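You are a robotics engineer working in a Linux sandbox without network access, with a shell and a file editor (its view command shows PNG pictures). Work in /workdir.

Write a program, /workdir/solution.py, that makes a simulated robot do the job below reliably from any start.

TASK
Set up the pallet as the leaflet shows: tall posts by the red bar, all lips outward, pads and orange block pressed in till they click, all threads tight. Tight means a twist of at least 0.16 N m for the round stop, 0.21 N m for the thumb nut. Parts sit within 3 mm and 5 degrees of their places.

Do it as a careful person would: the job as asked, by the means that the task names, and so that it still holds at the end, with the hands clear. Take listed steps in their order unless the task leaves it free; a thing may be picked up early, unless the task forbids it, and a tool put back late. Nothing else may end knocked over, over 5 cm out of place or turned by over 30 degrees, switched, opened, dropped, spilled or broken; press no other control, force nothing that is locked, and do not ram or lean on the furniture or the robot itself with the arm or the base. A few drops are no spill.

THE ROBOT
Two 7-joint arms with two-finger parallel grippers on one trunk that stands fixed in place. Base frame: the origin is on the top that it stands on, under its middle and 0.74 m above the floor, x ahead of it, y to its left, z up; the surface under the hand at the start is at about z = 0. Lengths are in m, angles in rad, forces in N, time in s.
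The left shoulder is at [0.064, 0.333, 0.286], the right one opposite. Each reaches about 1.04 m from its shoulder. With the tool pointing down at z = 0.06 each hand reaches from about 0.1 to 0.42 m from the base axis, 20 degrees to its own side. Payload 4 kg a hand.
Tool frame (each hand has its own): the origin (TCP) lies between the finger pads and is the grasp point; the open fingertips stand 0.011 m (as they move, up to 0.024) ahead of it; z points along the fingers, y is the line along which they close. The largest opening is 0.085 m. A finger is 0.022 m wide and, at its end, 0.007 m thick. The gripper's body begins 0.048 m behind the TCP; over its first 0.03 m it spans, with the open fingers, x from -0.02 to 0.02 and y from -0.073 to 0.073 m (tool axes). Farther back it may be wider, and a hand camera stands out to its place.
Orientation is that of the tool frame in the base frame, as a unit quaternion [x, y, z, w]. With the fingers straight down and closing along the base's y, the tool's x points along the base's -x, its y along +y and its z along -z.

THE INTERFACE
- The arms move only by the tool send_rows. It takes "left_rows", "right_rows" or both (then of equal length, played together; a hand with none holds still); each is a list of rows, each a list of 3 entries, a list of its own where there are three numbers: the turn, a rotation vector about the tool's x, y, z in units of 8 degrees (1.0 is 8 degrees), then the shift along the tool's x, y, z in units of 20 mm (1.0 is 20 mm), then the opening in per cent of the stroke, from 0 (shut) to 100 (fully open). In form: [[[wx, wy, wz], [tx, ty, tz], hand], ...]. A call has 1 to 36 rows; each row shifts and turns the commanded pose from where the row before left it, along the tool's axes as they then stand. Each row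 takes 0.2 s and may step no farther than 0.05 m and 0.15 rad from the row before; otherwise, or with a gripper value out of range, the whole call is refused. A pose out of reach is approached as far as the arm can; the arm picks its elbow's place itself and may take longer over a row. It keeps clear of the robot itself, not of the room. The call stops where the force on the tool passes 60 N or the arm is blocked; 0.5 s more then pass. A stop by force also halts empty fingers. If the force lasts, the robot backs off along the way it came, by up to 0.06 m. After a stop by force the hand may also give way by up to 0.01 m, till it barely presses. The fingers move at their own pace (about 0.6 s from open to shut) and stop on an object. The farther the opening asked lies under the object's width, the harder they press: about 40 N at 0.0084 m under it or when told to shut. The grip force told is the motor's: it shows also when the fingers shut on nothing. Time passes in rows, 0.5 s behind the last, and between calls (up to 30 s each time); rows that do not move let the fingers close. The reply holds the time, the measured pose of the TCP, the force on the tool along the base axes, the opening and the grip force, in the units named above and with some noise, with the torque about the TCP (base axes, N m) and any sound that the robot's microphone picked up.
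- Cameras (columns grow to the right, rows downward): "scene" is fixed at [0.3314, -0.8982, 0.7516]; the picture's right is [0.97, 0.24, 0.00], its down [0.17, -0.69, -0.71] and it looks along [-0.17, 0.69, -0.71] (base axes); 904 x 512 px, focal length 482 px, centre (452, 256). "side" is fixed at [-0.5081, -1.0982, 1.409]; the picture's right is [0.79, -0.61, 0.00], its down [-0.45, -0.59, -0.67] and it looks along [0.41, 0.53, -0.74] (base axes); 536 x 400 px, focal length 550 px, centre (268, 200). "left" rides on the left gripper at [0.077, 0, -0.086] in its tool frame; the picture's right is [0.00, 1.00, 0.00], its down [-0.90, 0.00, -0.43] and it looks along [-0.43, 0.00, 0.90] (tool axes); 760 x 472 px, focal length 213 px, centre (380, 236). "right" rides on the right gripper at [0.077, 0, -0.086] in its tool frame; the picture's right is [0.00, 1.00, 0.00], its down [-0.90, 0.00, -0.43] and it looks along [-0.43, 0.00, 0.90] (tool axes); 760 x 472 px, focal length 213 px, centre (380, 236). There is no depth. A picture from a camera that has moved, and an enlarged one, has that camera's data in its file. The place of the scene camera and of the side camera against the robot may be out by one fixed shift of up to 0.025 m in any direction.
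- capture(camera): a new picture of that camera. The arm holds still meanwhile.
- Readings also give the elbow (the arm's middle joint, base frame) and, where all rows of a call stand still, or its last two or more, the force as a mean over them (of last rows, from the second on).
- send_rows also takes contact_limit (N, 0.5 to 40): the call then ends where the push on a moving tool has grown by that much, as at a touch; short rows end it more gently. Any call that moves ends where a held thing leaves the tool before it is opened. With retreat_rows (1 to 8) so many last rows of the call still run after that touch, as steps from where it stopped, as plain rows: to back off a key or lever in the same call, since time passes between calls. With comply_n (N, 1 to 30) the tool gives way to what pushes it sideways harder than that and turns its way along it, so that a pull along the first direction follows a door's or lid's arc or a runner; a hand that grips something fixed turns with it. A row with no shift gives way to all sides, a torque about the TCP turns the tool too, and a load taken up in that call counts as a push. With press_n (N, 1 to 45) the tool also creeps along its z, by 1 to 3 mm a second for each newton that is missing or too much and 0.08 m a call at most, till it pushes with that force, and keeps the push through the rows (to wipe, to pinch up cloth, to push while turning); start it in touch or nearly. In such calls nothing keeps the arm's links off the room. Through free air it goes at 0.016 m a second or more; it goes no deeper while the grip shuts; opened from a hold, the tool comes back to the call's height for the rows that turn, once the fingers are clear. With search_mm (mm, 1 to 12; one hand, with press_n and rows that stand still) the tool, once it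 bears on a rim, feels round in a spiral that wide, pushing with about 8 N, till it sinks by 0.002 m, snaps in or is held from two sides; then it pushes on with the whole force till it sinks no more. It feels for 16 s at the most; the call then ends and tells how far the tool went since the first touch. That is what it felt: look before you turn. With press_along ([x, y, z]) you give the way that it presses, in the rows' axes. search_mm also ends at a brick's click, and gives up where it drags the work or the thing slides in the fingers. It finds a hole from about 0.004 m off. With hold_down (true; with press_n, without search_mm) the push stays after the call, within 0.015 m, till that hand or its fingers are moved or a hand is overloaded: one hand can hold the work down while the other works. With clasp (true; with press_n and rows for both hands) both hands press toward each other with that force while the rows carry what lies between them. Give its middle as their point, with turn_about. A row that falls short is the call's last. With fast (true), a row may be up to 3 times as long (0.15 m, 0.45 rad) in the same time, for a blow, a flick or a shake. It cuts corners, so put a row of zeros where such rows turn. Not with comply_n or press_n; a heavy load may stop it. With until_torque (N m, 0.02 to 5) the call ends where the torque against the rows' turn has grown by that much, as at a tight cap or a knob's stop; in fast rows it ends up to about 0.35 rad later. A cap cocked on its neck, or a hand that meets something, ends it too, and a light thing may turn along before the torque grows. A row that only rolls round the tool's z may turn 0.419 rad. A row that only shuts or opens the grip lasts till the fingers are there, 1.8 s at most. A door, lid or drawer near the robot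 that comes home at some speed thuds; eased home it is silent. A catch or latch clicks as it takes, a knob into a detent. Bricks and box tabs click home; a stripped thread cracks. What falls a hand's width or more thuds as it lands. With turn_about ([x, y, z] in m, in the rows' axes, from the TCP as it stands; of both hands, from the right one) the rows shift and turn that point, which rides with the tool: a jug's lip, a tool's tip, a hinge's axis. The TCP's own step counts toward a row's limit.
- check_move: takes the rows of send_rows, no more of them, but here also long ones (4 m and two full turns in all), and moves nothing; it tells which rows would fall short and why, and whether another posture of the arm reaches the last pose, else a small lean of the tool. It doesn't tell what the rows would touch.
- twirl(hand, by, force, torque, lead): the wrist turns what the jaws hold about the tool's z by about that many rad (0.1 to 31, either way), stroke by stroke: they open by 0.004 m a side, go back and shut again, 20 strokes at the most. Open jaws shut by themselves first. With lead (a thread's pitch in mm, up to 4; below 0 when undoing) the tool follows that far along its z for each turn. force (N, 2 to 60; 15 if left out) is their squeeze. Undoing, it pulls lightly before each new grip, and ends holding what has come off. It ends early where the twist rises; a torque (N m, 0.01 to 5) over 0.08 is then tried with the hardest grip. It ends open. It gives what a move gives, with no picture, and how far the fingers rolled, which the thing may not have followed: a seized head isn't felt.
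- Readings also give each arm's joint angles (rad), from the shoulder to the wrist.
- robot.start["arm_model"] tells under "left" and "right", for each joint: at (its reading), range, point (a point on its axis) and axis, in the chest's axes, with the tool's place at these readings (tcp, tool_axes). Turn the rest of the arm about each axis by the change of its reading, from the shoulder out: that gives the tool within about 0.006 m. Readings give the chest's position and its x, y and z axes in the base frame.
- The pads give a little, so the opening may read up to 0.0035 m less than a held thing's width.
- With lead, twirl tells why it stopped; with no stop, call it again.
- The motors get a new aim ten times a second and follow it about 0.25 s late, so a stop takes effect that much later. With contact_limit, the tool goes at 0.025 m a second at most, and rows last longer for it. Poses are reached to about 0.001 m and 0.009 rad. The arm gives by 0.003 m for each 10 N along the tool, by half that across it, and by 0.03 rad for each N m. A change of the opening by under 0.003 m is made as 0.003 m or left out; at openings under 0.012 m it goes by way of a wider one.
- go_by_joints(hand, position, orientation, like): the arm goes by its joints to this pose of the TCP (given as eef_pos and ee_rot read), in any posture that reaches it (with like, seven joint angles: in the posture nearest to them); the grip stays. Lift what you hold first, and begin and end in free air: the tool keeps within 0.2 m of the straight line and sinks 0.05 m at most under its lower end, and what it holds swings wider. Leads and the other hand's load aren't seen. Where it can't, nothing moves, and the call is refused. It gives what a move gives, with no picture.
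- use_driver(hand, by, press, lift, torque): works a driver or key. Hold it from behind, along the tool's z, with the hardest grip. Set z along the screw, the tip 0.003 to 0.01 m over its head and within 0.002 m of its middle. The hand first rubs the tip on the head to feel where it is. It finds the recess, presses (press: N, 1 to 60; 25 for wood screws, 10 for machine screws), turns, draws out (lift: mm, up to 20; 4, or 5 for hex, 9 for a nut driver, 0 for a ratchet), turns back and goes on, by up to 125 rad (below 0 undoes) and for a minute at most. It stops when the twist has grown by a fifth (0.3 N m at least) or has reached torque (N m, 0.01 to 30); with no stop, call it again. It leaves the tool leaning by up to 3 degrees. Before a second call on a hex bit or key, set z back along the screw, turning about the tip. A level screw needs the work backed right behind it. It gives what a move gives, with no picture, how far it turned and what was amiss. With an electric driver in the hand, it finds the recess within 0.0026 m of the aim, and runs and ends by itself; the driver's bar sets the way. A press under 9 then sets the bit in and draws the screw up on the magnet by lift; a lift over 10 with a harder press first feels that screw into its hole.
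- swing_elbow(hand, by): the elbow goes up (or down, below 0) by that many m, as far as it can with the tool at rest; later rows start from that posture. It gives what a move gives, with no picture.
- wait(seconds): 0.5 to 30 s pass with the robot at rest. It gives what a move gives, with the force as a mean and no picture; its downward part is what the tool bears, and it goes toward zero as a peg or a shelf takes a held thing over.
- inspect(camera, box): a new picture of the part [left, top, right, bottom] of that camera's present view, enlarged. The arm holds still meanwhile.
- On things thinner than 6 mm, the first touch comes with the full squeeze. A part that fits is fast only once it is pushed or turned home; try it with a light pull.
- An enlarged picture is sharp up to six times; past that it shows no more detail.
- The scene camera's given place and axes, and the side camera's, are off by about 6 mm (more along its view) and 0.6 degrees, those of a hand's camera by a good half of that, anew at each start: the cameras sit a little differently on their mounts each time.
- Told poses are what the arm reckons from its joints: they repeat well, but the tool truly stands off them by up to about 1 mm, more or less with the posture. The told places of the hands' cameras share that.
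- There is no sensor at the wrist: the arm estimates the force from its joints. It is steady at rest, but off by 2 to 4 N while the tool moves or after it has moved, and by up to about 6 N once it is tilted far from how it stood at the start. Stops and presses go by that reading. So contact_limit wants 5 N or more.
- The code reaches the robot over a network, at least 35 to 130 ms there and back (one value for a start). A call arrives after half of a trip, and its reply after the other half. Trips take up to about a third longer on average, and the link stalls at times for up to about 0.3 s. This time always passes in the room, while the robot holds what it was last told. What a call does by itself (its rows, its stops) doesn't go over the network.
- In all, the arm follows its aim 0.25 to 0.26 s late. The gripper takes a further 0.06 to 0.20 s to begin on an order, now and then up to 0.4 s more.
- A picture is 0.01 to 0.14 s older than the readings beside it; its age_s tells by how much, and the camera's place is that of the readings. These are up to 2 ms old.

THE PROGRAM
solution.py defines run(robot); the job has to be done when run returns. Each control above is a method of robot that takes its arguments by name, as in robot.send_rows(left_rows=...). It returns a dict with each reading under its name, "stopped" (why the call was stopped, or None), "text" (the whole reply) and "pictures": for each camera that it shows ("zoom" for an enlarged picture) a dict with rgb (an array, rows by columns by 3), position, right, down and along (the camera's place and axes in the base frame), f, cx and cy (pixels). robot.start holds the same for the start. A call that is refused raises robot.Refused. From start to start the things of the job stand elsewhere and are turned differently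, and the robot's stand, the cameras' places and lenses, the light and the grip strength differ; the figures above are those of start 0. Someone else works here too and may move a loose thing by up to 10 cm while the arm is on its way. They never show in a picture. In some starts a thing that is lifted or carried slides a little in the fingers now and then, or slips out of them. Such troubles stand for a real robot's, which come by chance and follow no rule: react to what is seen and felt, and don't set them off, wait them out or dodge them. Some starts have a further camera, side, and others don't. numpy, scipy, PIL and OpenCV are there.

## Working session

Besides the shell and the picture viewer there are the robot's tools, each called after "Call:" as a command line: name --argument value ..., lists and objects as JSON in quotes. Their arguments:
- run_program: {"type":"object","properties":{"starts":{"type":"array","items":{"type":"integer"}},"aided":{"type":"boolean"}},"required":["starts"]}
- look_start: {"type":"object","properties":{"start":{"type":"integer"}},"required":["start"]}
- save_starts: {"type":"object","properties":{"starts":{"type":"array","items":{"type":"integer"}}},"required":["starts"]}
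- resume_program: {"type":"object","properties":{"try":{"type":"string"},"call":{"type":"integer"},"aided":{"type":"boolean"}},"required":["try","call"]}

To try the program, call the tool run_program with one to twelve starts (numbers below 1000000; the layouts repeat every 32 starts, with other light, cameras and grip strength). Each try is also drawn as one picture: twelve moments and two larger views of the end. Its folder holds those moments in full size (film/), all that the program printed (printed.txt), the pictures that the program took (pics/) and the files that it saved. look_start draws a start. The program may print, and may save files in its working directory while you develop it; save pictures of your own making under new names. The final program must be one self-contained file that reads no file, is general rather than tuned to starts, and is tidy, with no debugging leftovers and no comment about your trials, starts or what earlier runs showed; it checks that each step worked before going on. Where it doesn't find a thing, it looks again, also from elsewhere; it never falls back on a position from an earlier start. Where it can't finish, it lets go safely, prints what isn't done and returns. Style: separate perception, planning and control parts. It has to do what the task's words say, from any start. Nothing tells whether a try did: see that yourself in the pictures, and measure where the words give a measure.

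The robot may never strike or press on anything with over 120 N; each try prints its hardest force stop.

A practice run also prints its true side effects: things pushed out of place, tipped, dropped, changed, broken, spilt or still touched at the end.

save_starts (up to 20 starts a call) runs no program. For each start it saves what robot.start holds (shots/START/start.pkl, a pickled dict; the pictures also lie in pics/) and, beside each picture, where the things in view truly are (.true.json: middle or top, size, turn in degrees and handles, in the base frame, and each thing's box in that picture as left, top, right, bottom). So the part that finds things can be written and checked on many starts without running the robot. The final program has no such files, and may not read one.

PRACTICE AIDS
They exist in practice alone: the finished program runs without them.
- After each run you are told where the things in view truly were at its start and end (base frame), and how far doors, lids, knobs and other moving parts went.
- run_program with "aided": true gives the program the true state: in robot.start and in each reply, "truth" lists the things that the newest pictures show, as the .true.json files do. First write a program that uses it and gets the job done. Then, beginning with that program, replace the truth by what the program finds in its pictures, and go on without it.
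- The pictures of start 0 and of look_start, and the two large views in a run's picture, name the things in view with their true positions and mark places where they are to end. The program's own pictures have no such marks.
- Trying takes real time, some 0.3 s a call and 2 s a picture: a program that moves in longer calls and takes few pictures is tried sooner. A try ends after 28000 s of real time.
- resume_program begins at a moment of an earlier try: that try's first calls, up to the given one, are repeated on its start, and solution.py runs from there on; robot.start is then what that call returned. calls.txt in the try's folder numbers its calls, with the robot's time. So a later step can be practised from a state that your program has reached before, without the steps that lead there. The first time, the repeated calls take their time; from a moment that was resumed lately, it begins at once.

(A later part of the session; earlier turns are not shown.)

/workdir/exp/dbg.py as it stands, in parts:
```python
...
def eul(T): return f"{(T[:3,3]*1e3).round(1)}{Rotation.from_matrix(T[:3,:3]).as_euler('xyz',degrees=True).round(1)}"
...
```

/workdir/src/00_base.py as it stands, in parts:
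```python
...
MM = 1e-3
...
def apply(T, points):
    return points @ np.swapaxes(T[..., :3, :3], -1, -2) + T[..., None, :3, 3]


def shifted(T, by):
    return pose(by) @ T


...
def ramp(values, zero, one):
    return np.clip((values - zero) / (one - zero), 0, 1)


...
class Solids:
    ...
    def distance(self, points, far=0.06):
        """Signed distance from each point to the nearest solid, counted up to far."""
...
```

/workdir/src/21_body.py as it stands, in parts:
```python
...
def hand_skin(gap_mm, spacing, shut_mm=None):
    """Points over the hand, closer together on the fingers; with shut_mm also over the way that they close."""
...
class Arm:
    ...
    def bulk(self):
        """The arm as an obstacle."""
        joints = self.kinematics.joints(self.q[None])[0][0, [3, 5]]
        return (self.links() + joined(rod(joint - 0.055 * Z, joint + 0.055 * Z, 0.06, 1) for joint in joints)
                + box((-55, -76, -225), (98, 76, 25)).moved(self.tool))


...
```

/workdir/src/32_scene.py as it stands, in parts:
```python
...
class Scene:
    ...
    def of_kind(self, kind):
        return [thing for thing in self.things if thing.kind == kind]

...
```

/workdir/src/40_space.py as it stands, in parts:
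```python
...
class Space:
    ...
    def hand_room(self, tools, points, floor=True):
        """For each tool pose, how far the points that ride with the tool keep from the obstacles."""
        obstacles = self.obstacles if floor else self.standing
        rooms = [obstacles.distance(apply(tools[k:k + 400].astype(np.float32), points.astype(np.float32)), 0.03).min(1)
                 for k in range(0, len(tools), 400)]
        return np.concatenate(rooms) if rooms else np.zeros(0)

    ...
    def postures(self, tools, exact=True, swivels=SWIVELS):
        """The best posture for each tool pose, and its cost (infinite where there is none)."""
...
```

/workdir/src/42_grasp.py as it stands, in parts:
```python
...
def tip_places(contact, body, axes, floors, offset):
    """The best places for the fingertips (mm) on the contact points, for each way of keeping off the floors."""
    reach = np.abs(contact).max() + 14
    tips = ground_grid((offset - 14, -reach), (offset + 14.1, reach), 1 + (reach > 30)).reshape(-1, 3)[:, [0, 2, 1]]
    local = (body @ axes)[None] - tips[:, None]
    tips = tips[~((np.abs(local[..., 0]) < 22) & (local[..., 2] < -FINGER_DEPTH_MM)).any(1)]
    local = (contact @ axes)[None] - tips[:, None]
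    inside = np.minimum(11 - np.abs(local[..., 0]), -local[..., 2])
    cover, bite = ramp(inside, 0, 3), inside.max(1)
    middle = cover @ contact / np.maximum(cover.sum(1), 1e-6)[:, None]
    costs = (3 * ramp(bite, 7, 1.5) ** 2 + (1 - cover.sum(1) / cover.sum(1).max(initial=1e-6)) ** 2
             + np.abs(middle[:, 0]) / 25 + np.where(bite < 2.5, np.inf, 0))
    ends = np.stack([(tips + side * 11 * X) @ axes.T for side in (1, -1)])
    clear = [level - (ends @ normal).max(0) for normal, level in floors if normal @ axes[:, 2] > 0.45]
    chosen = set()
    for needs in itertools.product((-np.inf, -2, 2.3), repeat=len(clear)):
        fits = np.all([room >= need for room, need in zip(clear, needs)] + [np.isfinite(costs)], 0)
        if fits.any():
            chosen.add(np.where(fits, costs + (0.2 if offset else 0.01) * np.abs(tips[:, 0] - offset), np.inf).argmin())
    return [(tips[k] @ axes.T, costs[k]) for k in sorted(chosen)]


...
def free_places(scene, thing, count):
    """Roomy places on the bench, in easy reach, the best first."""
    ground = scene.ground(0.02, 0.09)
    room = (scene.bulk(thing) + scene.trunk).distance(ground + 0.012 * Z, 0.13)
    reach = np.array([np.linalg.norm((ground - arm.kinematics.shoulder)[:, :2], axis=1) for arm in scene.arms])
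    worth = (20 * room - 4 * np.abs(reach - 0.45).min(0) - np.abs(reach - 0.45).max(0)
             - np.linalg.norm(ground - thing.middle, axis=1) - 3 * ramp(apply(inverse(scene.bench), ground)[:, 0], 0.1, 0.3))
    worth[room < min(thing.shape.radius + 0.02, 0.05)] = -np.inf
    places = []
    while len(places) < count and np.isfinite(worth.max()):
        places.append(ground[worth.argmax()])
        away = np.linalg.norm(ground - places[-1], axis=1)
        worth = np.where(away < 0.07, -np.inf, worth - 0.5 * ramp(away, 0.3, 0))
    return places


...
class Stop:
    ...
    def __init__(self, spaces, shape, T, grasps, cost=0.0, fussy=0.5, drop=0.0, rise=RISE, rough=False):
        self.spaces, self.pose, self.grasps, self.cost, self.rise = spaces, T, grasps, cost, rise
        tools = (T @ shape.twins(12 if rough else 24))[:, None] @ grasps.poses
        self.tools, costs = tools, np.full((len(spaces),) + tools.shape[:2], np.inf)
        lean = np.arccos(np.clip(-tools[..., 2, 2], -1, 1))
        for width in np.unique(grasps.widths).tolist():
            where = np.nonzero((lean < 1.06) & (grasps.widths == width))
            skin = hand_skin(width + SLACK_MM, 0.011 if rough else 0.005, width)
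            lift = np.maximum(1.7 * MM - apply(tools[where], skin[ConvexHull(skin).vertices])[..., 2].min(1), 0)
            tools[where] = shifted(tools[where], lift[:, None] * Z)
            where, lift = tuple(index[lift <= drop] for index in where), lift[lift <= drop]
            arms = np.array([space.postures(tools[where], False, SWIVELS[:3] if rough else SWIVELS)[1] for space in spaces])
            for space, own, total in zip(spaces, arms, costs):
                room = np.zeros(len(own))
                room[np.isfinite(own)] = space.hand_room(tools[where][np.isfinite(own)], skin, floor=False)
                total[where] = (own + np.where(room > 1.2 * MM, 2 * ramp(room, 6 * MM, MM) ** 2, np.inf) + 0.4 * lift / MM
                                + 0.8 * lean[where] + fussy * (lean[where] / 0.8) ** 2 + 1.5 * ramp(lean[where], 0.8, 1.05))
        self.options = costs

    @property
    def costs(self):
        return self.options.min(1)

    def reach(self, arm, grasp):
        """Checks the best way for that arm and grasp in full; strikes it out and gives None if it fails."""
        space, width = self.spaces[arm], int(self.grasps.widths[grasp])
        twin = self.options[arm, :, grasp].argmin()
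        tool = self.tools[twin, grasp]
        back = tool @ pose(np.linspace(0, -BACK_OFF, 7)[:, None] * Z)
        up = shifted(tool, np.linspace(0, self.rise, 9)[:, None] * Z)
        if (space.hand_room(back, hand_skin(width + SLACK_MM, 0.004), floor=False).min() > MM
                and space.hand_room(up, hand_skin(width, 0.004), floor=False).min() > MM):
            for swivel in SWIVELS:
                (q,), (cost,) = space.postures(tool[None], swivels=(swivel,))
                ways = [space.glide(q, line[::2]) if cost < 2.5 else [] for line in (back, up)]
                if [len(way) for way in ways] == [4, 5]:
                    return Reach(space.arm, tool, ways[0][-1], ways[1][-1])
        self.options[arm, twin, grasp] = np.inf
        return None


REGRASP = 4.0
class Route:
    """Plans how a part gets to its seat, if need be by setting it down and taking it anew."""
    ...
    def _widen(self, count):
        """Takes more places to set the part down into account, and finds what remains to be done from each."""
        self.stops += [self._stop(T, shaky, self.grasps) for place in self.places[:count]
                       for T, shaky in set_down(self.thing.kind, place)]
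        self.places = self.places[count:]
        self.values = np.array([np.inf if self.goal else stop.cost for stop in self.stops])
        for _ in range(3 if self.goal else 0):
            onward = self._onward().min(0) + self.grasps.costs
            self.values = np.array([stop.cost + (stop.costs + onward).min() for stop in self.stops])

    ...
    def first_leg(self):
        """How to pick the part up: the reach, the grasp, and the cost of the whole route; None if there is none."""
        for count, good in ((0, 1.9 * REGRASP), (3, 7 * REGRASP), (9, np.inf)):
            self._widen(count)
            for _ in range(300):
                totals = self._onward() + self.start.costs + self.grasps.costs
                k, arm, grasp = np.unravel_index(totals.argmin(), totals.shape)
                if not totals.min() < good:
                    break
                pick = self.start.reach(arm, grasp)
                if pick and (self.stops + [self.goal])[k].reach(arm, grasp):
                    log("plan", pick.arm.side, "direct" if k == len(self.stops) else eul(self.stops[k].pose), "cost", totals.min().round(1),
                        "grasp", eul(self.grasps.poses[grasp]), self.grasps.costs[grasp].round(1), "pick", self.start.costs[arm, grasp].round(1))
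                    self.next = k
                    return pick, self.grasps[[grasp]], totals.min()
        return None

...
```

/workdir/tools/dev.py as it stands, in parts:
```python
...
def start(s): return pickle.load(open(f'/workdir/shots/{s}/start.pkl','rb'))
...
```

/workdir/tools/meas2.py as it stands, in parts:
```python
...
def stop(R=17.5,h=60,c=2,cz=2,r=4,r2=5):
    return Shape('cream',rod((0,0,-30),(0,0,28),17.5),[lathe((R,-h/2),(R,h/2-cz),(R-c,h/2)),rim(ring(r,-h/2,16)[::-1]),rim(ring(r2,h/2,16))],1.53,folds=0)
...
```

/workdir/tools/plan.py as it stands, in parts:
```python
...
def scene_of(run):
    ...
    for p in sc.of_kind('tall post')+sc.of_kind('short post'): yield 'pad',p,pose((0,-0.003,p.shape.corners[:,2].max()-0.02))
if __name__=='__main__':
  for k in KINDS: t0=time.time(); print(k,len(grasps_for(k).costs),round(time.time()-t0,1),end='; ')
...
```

```bash
cd /workdir && export PYTHONPATH=$PYTHONPATH:tools OMP_NUM_THREADS=1; cat > /tmp/d1.py <<'E'
import sys; sys.argv=['x']
exec(open('/workdir/tools/plan.py').read().replace("__name__=='__main__'","0"))
sc=scene_of('013_start11')
for t in sc.things[:4]: print(t.kind,eul(t.pose))
th=sc.of_kind('bar')[0]
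r=Route(sc,th,None); g=r.grasps
T=r.start.tools
for tw in range(T.shape[0]):
  for k in np.flatnonzero(T[tw,:,2,2]<-0.99)[:6]:
    t=T[tw,k][None]; sk=hand_skin(int(g.widths[k])+10,0.005,int(g.widths[k]))
    print(tw,eul(t[0]),(r.spaces[1].hand_room(t,sk,False)*1e3).round(1),apply(t,sk)[...,2].min().round(4),r.spaces[1].postures(t,False)[1],[(o.kind,(o.bulk.distance(apply(t[0],sk)).min()*1e3).round(1)) for o in sc.things[:4] if o.bulk.distance(apply(t[0],sk)).min()<0.003])
E
python3 -W ignore /tmp/d1.py | cut -c1-200
```

```text
leaflet [ 592.9 -201.9   -0.2][ -0.    0.  -80.4]
deck [ 174.4 -148.1   26. ][0.  0.  3.3]
pad board [ 300.4 -481.1   -0.1][ 0.  -0.  84.7]
post holder [272.7 126.6  -0.1][0. 0. 6.]
0 [ 372.1 -358.6   27.3][180.    0.  169.1] [-4.3] 0.003 [0.276] [('pad board', np.float64(-4.3))]
0 [ 372.1 -358.6   27.3][-180.    -0.   -10.9] [-4.3] 0.003 [0.066] [('pad board', np.float64(-4.3))]
0 [ 372.1 -358.6   26. ][180.    0.  169.1] [-5.6] 0.0017 [0.277] [('pad board', np.float64(-5.6))]
0 [ 372.1 -358.6   26. ][-180.    -0.   -10.9] [-5.6] 0.0017 [0.067] [('pad board', np.float64(-5.6))]
0 [ 372.1 -358.6   26. ][180.    0.  169.1] [-5.6] 0.0017 [0.277] [('pad board', np.float64(-5.6))]
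0 [ 372.1 -358.6   26. ][-180.    -0.   -10.9] [-5.6] 0.0017 [0.067] [('pad board', np.float64(-5.6))]
1 [ 372.1 -358.6   27.3][180.    0.  169.1] [-4.3] 0.003 [0.276] [('pad board', np.float64(-4.3))]
1 [ 372.1 -358.6   27.3][-180.    -0.   -10.9] [-4.3] 0.003 [0.066] [('pad board', np.float64(-4.3))]
1 [ 372.1 -358.6   26. ][180.    0.  169.1] [-5.6] 0.0017 [0.277] [('pad board', np.float64(-5.6))]
1 [ 372.1 -358.6   26. ][-180.    -0.   -10.9] [-5.6] 0.0017 [0.067] [('pad board', np.float64(-5.6))]
1 [ 372.1 -358.6   26. ][180.    0.  169.1] [-5.6] 0.0017 [0.277] [('pad board', np.float64(-5.6))]
1 [ 372.1 -358.6   26. ][-180.    -0.   -10.9] [-5.6] 0.0017 [0.067] [('pad board', np.float64(-5.6))]
2 [ 372.1 -358.6   27.3][-180.    -0.   -10.9] [-4.3] 0.003 [0.066] [('pad board', np.float64(-4.3))]
2 [ 372.1 -358.6   27.3][180.    0.  169.1] [-4.3] 0.003 [0.276] [('pad board', np.float64(-4.3))]
2 [ 372.1 -358.6   26. ][-180.    -0.   -10.9] [-5.6] 0.0017 [0.067] [('pad board', np.float64(-5.6))]
2 [ 372.1 -358.6   26. ][180.    0.  169.1] [-5.6] 0.0017 [0.277] [('pad board', np.float64(-5.6))]
2 [ 372.1 -358.6   26. ][-180.    -0.   -10.9] [-5.6] 0.0017 [0.067] [('pad board', np.float64(-5.6))]
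2 [ 372.1 -358.6   26. ][180.    0.  169.1] [-5.6] 0.0017 [0.277] [('pad board', np.float64(-5.6))]
3 [ 372.1 -358.6   27.3][-180.    -0.   -10.9] [-4.3] 0.003 [0.066] [('pad board', np.float64(-4.3))]
3 [ 372.1 -358.6   27.3][180.    0.  169.1] [-4.3] 0.003 [0.276] [('pad board', np.float64(-4.3))]
3 [ 372.1 -358.6   26. ][-180.    -0.   -10.9] [-5.6] 0.0017 [0.067] [('pad board', np.float64(-5.6))]
3 [ 372.1 -358.6   26. ][180.    0.  169.1] [-5.6] 0.0017 [0.277] [('pad board', np.float64(-5.6))]
3 [ 372.1 -358.6   26. ][-180.    -0.   -10.9] [-5.6] 0.0017 [0.067] [('pad board', np.float64(-5.6))]
3 [ 372.1 -358.6   26. ][180.    0.  169.1] [-5.6] 0.0017 [0.277] [('pad board', np.float64(-5.6))]
```

View /workdir/shots/11/pics/000_scene.png

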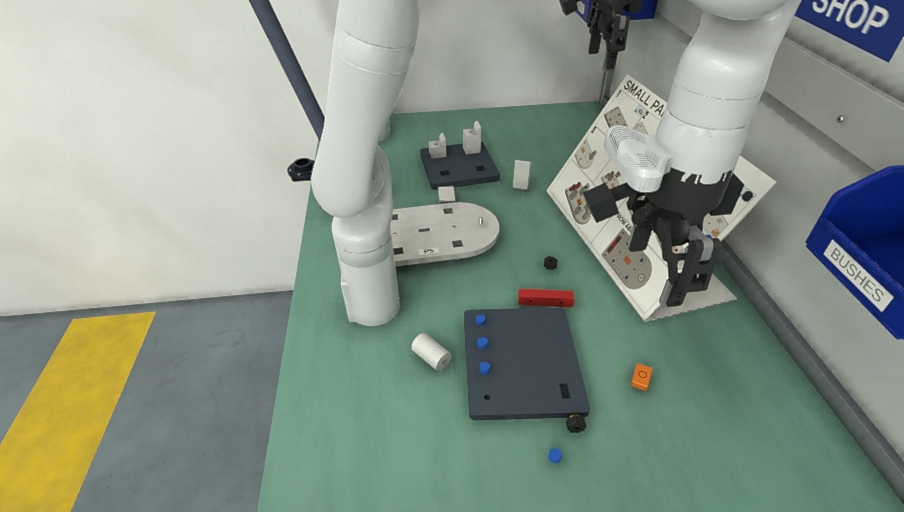

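```bash
cd /workdir && python3 - <<'E'
s=open('src/42_grasp.py').read()
s=s.replace('''    chosen = set()
    for needs in itertools.product((-np.inf, -2, 2.3), repeat=len(clear)):
        fits = np.all([room >= need for room, need in zip(clear, needs)] + [np.isfinite(costs)], 0)
        if fits.any():
            chosen.add(np.where(fits, costs + (0.2 if offset else 0.01) * np.abs(tips[:, 0] - offset), np.inf).argmin())
    return [(tips[k] @ axes.T, costs[k]) for k in sorted(chosen)]
''','''    limits = [np.all([room >= need for room, need in zip(clear, needs)], 0)
              for needs in itertools.product((-np.inf, -2, 2.3), repeat=len(clear))]
    limits += [np.where(inside > 0, -local[..., 2], 0).max(1) <= depth for depth in (7.1, 16)]
    aimed = costs + (0.2 if offset else 0.01) * np.abs(tips[:, 0] - offset)
    chosen = {np.where(fits, aimed, np.inf).argmin() for fits in limits if np.isfinite(costs[fits]).any()}
    return [(tips[k] @ axes.T, costs[k]) for k in sorted(chosen)]
''')
s=s.replace('''        self.tools, costs = tools, np.full((len(spaces),) + tools.shape[:2], np.inf)
''','''        self.tools, costs = tools, np.full((len(spaces),) + tools.shape[:2], np.inf)
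        self.falls = np.zeros(tools.shape[:2])
''')
s=s.replace('''            tools[where] = shifted(tools[where], lift[:, None] * Z)
''','''            tools[where], self.falls[where] = shifted(tools[where], lift[:, None] * Z), lift
''')
s=s.replace('''    def reach(self, arm, grasp):''','''    @property
    def costs_to_take(self):
        return np.where(self.falls > 0.3 * MM, np.inf, self.options).min(1)

    def reach(self, arm, grasp):''')
s=s.replace("(stop.costs + onward).min() for stop","(stop.costs_to_take + onward).min() for stop")
s=s.replace("for count, good in ((0, 1.9 * REGRASP), (3, 7 * REGRASP), (9, np.inf)):","for count, good in ((0, 1.7 * REGRASP), (3, 3.2 * REGRASP), (4, 6 * REGRASP), (5, np.inf)):")
s=s.replace('''    room = (scene.bulk(thing) + scene.trunk).distance(ground + 0.012 * Z, 0.13)''','''    room = (scene.bulk(thing) + scene.trunk).distance(ground + 0.012 * Z, 0.11)''')
s=s.replace("- 4 * np.abs(reach - 0.45).min(0) - np.abs(reach - 0.45).max(0)","- 4 * np.abs(reach - 0.45).min(0) - 2 * ramp(np.abs(reach - 0.46).max(0), 0.15, 0.3) * 0.5")
s=s.replace("- 2 * ramp(np.abs(reach - 0.46).max(0), 0.15, 0.3) * 0.5","- ramp(np.abs(reach - 0.46).max(0), 0.15, 0.3)")
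open('src/42_grasp.py','w').write(s)
E
export PYTHONPATH=$PYTHONPATH:tools OMP_NUM_THREADS=1; time python3 -W ignore tools/plan.py 013_start11 2>&1 | cut -c1-220
```

```text
block 418 0.1; bar 824 0.4; nut 210 0.0; stop 106 0.0; tall post 456 0.1; short post 482 0.1; pad 190 0.0; 013_start11
   block [ 477.8 -545.     8. ][ 0.   0.  56.8]
      plan right direct cost 2.4 grasp [ 0.  -3.  28.7][180. -15.  90.] 0.7 pick 0.3
   bar [ 372.1 -358.6   12. ][-79.1  90.    0. ]
      plan left [ 416.9 -179.1   50. ][ 90.   0. 180.] cost 18.2 grasp [31.4  4.3  0. ][-90.   0. 120.] 1.3 pick 1.1
      slow 8.7
      plan right [397.4 -98.9  10. ][  0.   0. 180.] cost 6.6 grasp [  0.   -9.3 -17.8][  0. -45. -90.] 0.2 pick 1.1
      slow 5.0
      plan left direct cost 0.2 grasp [ 0.   0.  19.2][180.   0.  90.] 0.1 pick 0.0
   nut [ 351.7 -600.3   15.9][ 90.3 -11.5  -2.3]
      plan right direct cost 5.0 grasp [  5.6 -13.4  27.8][-180.    45.   -67.5] 0.3 pick 1.4
      turn ('left', array([ 1.6  ,  0.542, -0.001,  1.728,  0.   ,  0.872, -1.134]), 2.5)
   nut [ 405.6 -265.1    0. ][  0.    0.  -85.7]
      plan left direct cost 0.5 grasp [-1.5  3.7 34. ][180.    0.  112.5] 0.4 pick 0.0
      turn ('left', array([ 1.591,  0.648, -0.   ,  1.522,  0.   ,  0.972,  0.708]), 2.356194490192345)
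   stop [ 172.6 -480.    19.2][-89.5  10.1  38.6]
      plan right [ 223.5 -757.7   17.5][  0. -90.   0.] cost 9.0 grasp [  0.  -13.2  21.4][-0. 60. 90.] 0.0 pick 0.7
      plan right direct cost 2.7 grasp [ 0.  -9.4 46.9][180.  45. -90.] 0.0 pick 1.1
      turn ('left', array([ 1.121,  0.653, -0.   ,  1.472,  0.   ,  1.017, -1.178]), 2.5)
   tall post [312.6 175.4  18. ][  0.    0.  -84.2]
      plan left direct cost 0.1 grasp [ 0.   0.  56.9][180.   0. 180.] 0.0 pick 0.1
   tall post [408.7  12.   12. ][ -0.    0.  158.2]
      plan left direct cost 0.7 grasp [-3.2  0.  61.3][180.  15. 180.] 0.0 pick 0.3
   short post [223.2 166.3  18. ][  0.    0.  -84.1]
      plan right direct cost 0.3 grasp [ 0.   0.  35.4][180.   0.  90.] 0.1 pick 0.0
   short post [225.9 -13.7  19. ][90.  -0.  -2.1]
      plan right [ 97.7 122.9  19. ][ 90.   0. -90.] cost 9.1 grasp [ 0.   8.4 15. ][90. 90.  0.] 0.1 pick 0.0
      plan left [377.8 -38.8  12. ][ 0.  0. 90.] cost 8.1 grasp [ 0.  13.  36.5][180.  45.  90.] 0.2 pick 1.5
      plan left direct cost 0.0 grasp [ 0.   0.  34.9][180.   0. 180.] 0.0 pick 0.0
   pad [ 244.6 -401.8   14. ][ -0.   -0.  -94.3]
      plan left direct cost 3.9 grasp [ 0.  -1.4 28.9][180. -15.  90.] 0.8 pick 1.2
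   pad [ 240.1 -451.8   14. ][ -0.   -0.  -87.2]
      plan left [377.8 -38.8   8. ][ 0.  0. 90.] cost 9.1 grasp [ 0.  -1.4 28.9][180. -15.  90.] 0.8 pick 1.4
      plan left direct cost 1.6 grasp [ 0.   4.  27.4][180.   0.  90.] 0.3 pick 0.0
   pad [ 235.5 -501.6   14. ][ 0.   0.  83.8]
      plan right direct cost 3.9 grasp [ 0.  -1.4 28.9][180.  15. -90.] 0.8 pick 1.2
   pad [ 309.6 -652.5    8. ][ -0.   -0.  -89.1]
      plan right [377.8 -38.8   8. ][ 0.  0. 90.] cost 6.1 grasp [ 0.   0.  21.4][180.   0.  90.] 0.0 pick 0.0
      plan left direct cost 1.1 grasp [ 0.   4.  27.4][180.   0. -90.] 0.3 pick 0.0
real	0m31.650s
user	0m31.507s
sys	0m0.140s
```

```bash
cd /workdir && sed -n 1,60p exp/e3.py | cut -c1-260; for r in 007_start14 009_start14; do echo == $r; cut -c1-330 runs/$r/printed.txt | tail -22; done
```

```text
def pick(b,h,name,P,ups,G,width,yawpref,half):
    sh=SHAPES[name]
    vs=b.orbit(h,P,0.2,half,name,((yawpref,0.1,0),(yawpref+1.2,0.1,0)))
    T=loc(sh,vs,P,ors(ups))
    c=T@sh.twins()@G; c=c[c[:,2,2]<-0.9]; g=c[angle_between(c,pose(axes=down(yawpref))).argmin()]
    g=pose(g[:3,3],frame(-Z,g[:3,1]))
    b.hand(h,width+0.016); b.jump(h,shifted(g,0.08*Z)); b.line(h,g,0.02); b.brief(h,'at grasp')
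    b.hand(h,0); b.brief(h,'shut')
    held=inverse(b.T(h))@T
    b.line(h,shifted(g,0.10*Z),0.02); b.brief(h,'lifted')
    v=b.view(h,apply(b.T(h)@held,sh.middle[None])[0],0.045,name+'_held')
    T2=fit(sh,b.T(h)@held,[v],(2,1.2,0.7),slack=(0.002,)*3+(0.03,)*3)
    print('held',eul(held),'seen',eul(inverse(b.T(h))@T2),agreement(sh,T2,[v]))
    return held
def run(robot):
    b=Rb(robot);b.setup();h='right'
    b.jump('left',pose([0.35,0.5,0.35],down(0.6)))
    b.jump(h,pose([0.35,-0.3,0.35],down(0.6)))
    V=((0,0.1,0),(1.5,-0.2,0),(2.4,-0.5,0),(-1.5,-0.2,0),(0,-0.43,0.45),(0,-0.43,-0.45))
    vs=b.orbit(h,[0.29,0.1,0.025],0.3,0.13,'deck',V)
    D=calibrate(DECK,pose([0.29,0.1,0.026],rot(-Z*np.pi/2)),vs,(8,6,5,4,3,2,1.2,0.8,0.8)); print('deck',eul(D),twist_between(np.eye(4),b.M[h].error)*1e3)
    def goal(name,seat,held,yaw):
        c=D@seat@SHAPES[name].twins()@inverse(held); c=c[c[:,2,2]<-0.9]
        return c[angle_between(c,pose(axes=down(yaw))).argmin()]
    # block
    held=pick(b,h,'block',[0.338,-0.417,0.01],[Z],pose([0,0,0.025],down(0)),0.024,0.8,0.03)
    g=goal('block',pose([-0.008,0,0]),held,0.8)
    b.jump(h,shifted(g,0.08*Z)); b.line(h,shifted(g,0.012*Z),0.02); b.still(h,3); b.brief(h,'hover'); print('goal',eul(g))
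    b.view(h,(D@[-0.008,0,0,1])[:3],0.07,'block_hover')
    b.still(h,10,press_n=8); b.brief(h,'press8'); print(b.last['text'])
    b.still(h,10,press_n=20); b.brief(h,'press20')
    b.still(h,10,press_n=35); b.brief(h,'press35')
    b.view(h,(D@[-0.008,0,0,1])[:3],0.07,'block_in')
    b.hand(h,0.04); b.line(h,shifted(g,0.1*Z),0.02); b.brief(h,'left')
    # bar
    held=pick(b,h,'bar',[0.312,-0.151,0.024],[Z],pose([0,0,0.018],down(np.pi/2)),0.024,0.8,0.06)
    g=goal('bar',pose([-0.128,0,0.01]),held,0.8)
    b.jump(h,shifted(g,0.1*Z)); b.line(h,shifted(g,0.036*Z),0.02); b.still(h,3); b.brief(h,'hover'); print('goal',eul(g))
    b.view(h,(D@[-0.128,0,0.03,1])[:3],0.07,'bar_hover')
    b.still(h,15,press_n=8); b.brief(h,'press8')
    b.still(h,15,press_n=8); b.brief(h,'press8')
    b.view(h,(D@[-0.128,0,0.03,1])[:3],0.07,'bar_in')
    b.hand(h,0.04); b.line(h,shifted(g,0.1*Z),0.02); b.brief(h,'left')
    # nut
    held=pick(b,h,'nut',[0.42,-0.257,0.009],[Z],pose([0,0,0.027],down(0)),0.028,0.8,0.025)
    g=goal('nut',pose([-0.128,-0.028,0.02]),held,0.8)
    b.jump(h,shifted(g,0.1*Z)); b.line(h,shifted(g,0.016*Z),0.02); b.still(h,3); b.brief(h,'hover'); print('goal',eul(g))
    b.view(h,(D@[-0.128,-0.028,0.03,1])[:3],0.05,'nut_hover')
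    b.still(h,10,press_n=6); b.brief(h,'press6')
    b.view(h,(D@[-0.128,-0.028,0.03,1])[:3],0.05,'nut_on')
    for k in range(4):
        b.last=robot.twirl(hand=h,by=31 if k else 6.3,force=15,torque=0.3,lead=1.0); b.brief(h,'twirl'); print(b.last['text'][:600])
        b.view(h,(D@[-0.128,-0.028,0.03,1])[:3],0.05,'nut_tw')
    b.save()
== 007_start14
right_finger_gap: 0.0418
right_finger_force: 0.2
ri
twirl t 389.3 p [0.2617 0.2283 0.0762] F [0.3, -1.1, -0.8] M [0.1, 0.02, -0.13] gap 0.0425 0.0 {'stopped': 'the twist at the wrist rose to the torque asked for', 'fingers rolled': 0.82, 'strokes': 2}
time_s: 389.3
left_eef_pos: [0.3497, 0.4998, 0.3501]
left_ee_rot: [-0.297, 0.955, -0.001, 0.001]
left_force: [-0.2, -1.1, 0.2]
left_mean force: [-0.08, -1.16, 0.25]
left_wrist_torque: [0.16, 0.24, -0.16]
left_finger_gap: 0.0853
left_finger_force: 0.1
left_joint angles: [-1.513, 0.173, -1.138, 1.635, 0.157, 1.433, 2.899]
left_elbow: [0.055, 0.397, 0.7011]
right_eef_pos: [0.2617, 0.2283, 0.0762]
right_ee_rot: [0.819, 0.574, 0.004, 0.001]
right_force: [0.3, -1.1, -0.8]
right_mean force: [0.41, -1.03, -0.87]
right_wrist_torque: [0.1, 0.02, -0.13]
right_finger_gap: 0.0425
right_finger_force: 0.0
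ri
== 009_start14
(8, np.float64(2.4), np.float64(19.7)) 262.3 [0.2616, 0.2269, 0.0759] q7 0.822 F [-0.2, -6.2, 2.0] M [-0.14, 0.03, -0.08] 0.0279 13.5 {}
(9, np.float64(2.4), np.float64(22.1)) 268.5 [0.2616, 0.2281, 0.0752] q7 0.822 F [0.9, -3.4, -0.4] M [-0.26, 0.34, 0.08] 0.0273 13.0 {}
(10, np.float64(2.4), np.float64(24.5)) 274.8 [0.2615, 0.228, 0.0741] q7 0.853 F [1.2, -1.5, 0.6] M [0.13, -0.08, -0.04] 0.0276 14.2 {}
(11, np.float64(2.4), np.float64(26.9)) 280.6 [0.2613, 0.2277, 0.0737] q7 0.845 F [1.5, -3.1, -0.2] M [-0.28, 0.23, 0.02] 0.0276 13.0 {}
(12, np.float64(0.09), np.float64(27.0)) 285.5 [0.2616, 0.2284, 0.073] q7 2.234 F [-1.2, 0.2, 0.1] M [-0.12, -0.18, -0.01] 0.0276 10.4 {'stopped': 'stopped in row 2 (right hand): the torque grew by the amount asked; the commanded pose is now the measured one'}
(13, np.float64(2.41), np.float64(29.4)) 289.5 [0.2614, 0.2276, 0.0725] q7 0.873 F [0.9, -4.2, 0.8] M [-0.01, 0.35, -0.07] 0.0267 10.7 {}
(14, np.float64(2.02), np.float64(31.5)) 295.9 [0.2617, 0.2276, 0.0721] q7 1.154 F [0.0, -0.8, 0.9] M [-0.1, -0.03, 0.03] 0.0279 12.9 {'stopped': 'stopped in row 7 (right hand): the torque grew by the amount asked; the commanded pose is now the measured one'}
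hard 299.5 [0.2614, 0.2284, 0.0723] q7 2.351 F [0.1, 0.6, 0.0] M [0.41, 0.14, 0.21] 0.0279 27.9 {}
0.013 300.2 [0.2614, 0.2284, 0.0723] q7 2.335 F [0.4, 2.6, 0.1] M [0.2, 0.13, 0.25] 0.0279 28.1 {}
0.028 301.0 [0.2614, 0.2284, 0.0723] q7 2.321 F [0.7, 2.7, -0.5] M [0.22, 0.19, 0.21] 0.0279 28.0 {}
0.043 301.7 [0.2614, 0.2284, 0.0723] q7 2.307 F [0.5, 2.8, 0.3] M [0.17, 0.13, 0.07] 0.0279 27.9 {}
0.058 302.4 [0.2614, 0.2284, 0.0723] q7 2.295 F [0.1, 2.8, 0.0] M [0.1, 0.2, 0.1] 0.0279 27.4 {}
0.075 303.2 [0.2614, 0.2284, 0.0722] q7 2.279 F [-0.2, 3.0, -0.4] M [0.15, 0.22, 0.04] 0.0279 27.6 {}
0.088 303.9 [0.2614, 0.2284, 0.0722] q7 2.267 F [0.2, 4.1, -0.2] M [0.09, 0.16, 0.12] 0.0279 27.6 {}
0.103 304.7 [0.2613, 0.2283, 0.0722] q7 2.255 F [1.4, 3.5, -0.6] M [0.08, 0.4, 0.09] 0.0279 27.3 {}
0.118 305.4 [0.2613, 0.2283, 0.0722] q7 2.239 F [-0.1, 3.1, -0.5] M [0.01, 0.05, 0.06] 0.0279 28.0 {}
0.237 307.6 [0.2614, 0.2283, 0.0722] q7 2.138 F [0.0, 4.1, 0.9] M [0.02, -0.09, -0.07] 0.0279 27.5 {}
0.362 309.7 [0.2614, 0.2283, 0.0721] q7 2.028 F [0.0, 4.0, -0.4] M [0.11, 0.13, 0.1] 0.0279 28.0 {}
0.479 311.9 [0.2613, 0.2282, 0.0721] q7 1.925 F [0.7, 3.5, 0.4] M [0.07, 0.15, -0.04] 0.0279 27.9 {}
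0.597 314.0 [0.2614, 0.2282, 0.072] q7 1.824 F [0.7, 2.6, -0.5] M [0.12, 0.25, -0.14] 0.0279 28.0 {}
push 315.6 [0.2575, 0.2269, 0.0721] q7 1.803 F [6.5, 6.0, -0.1] M [0.0, 0.08, -0.09] 0.0279 27.9 {}
open 316.9 [0.2576, 0.2268, 0.0721] q7 1.801 F [0.6, 1.4, 0.2] M [-0.15, 0.02, -0.13] 0.0375 0.0 {}
```

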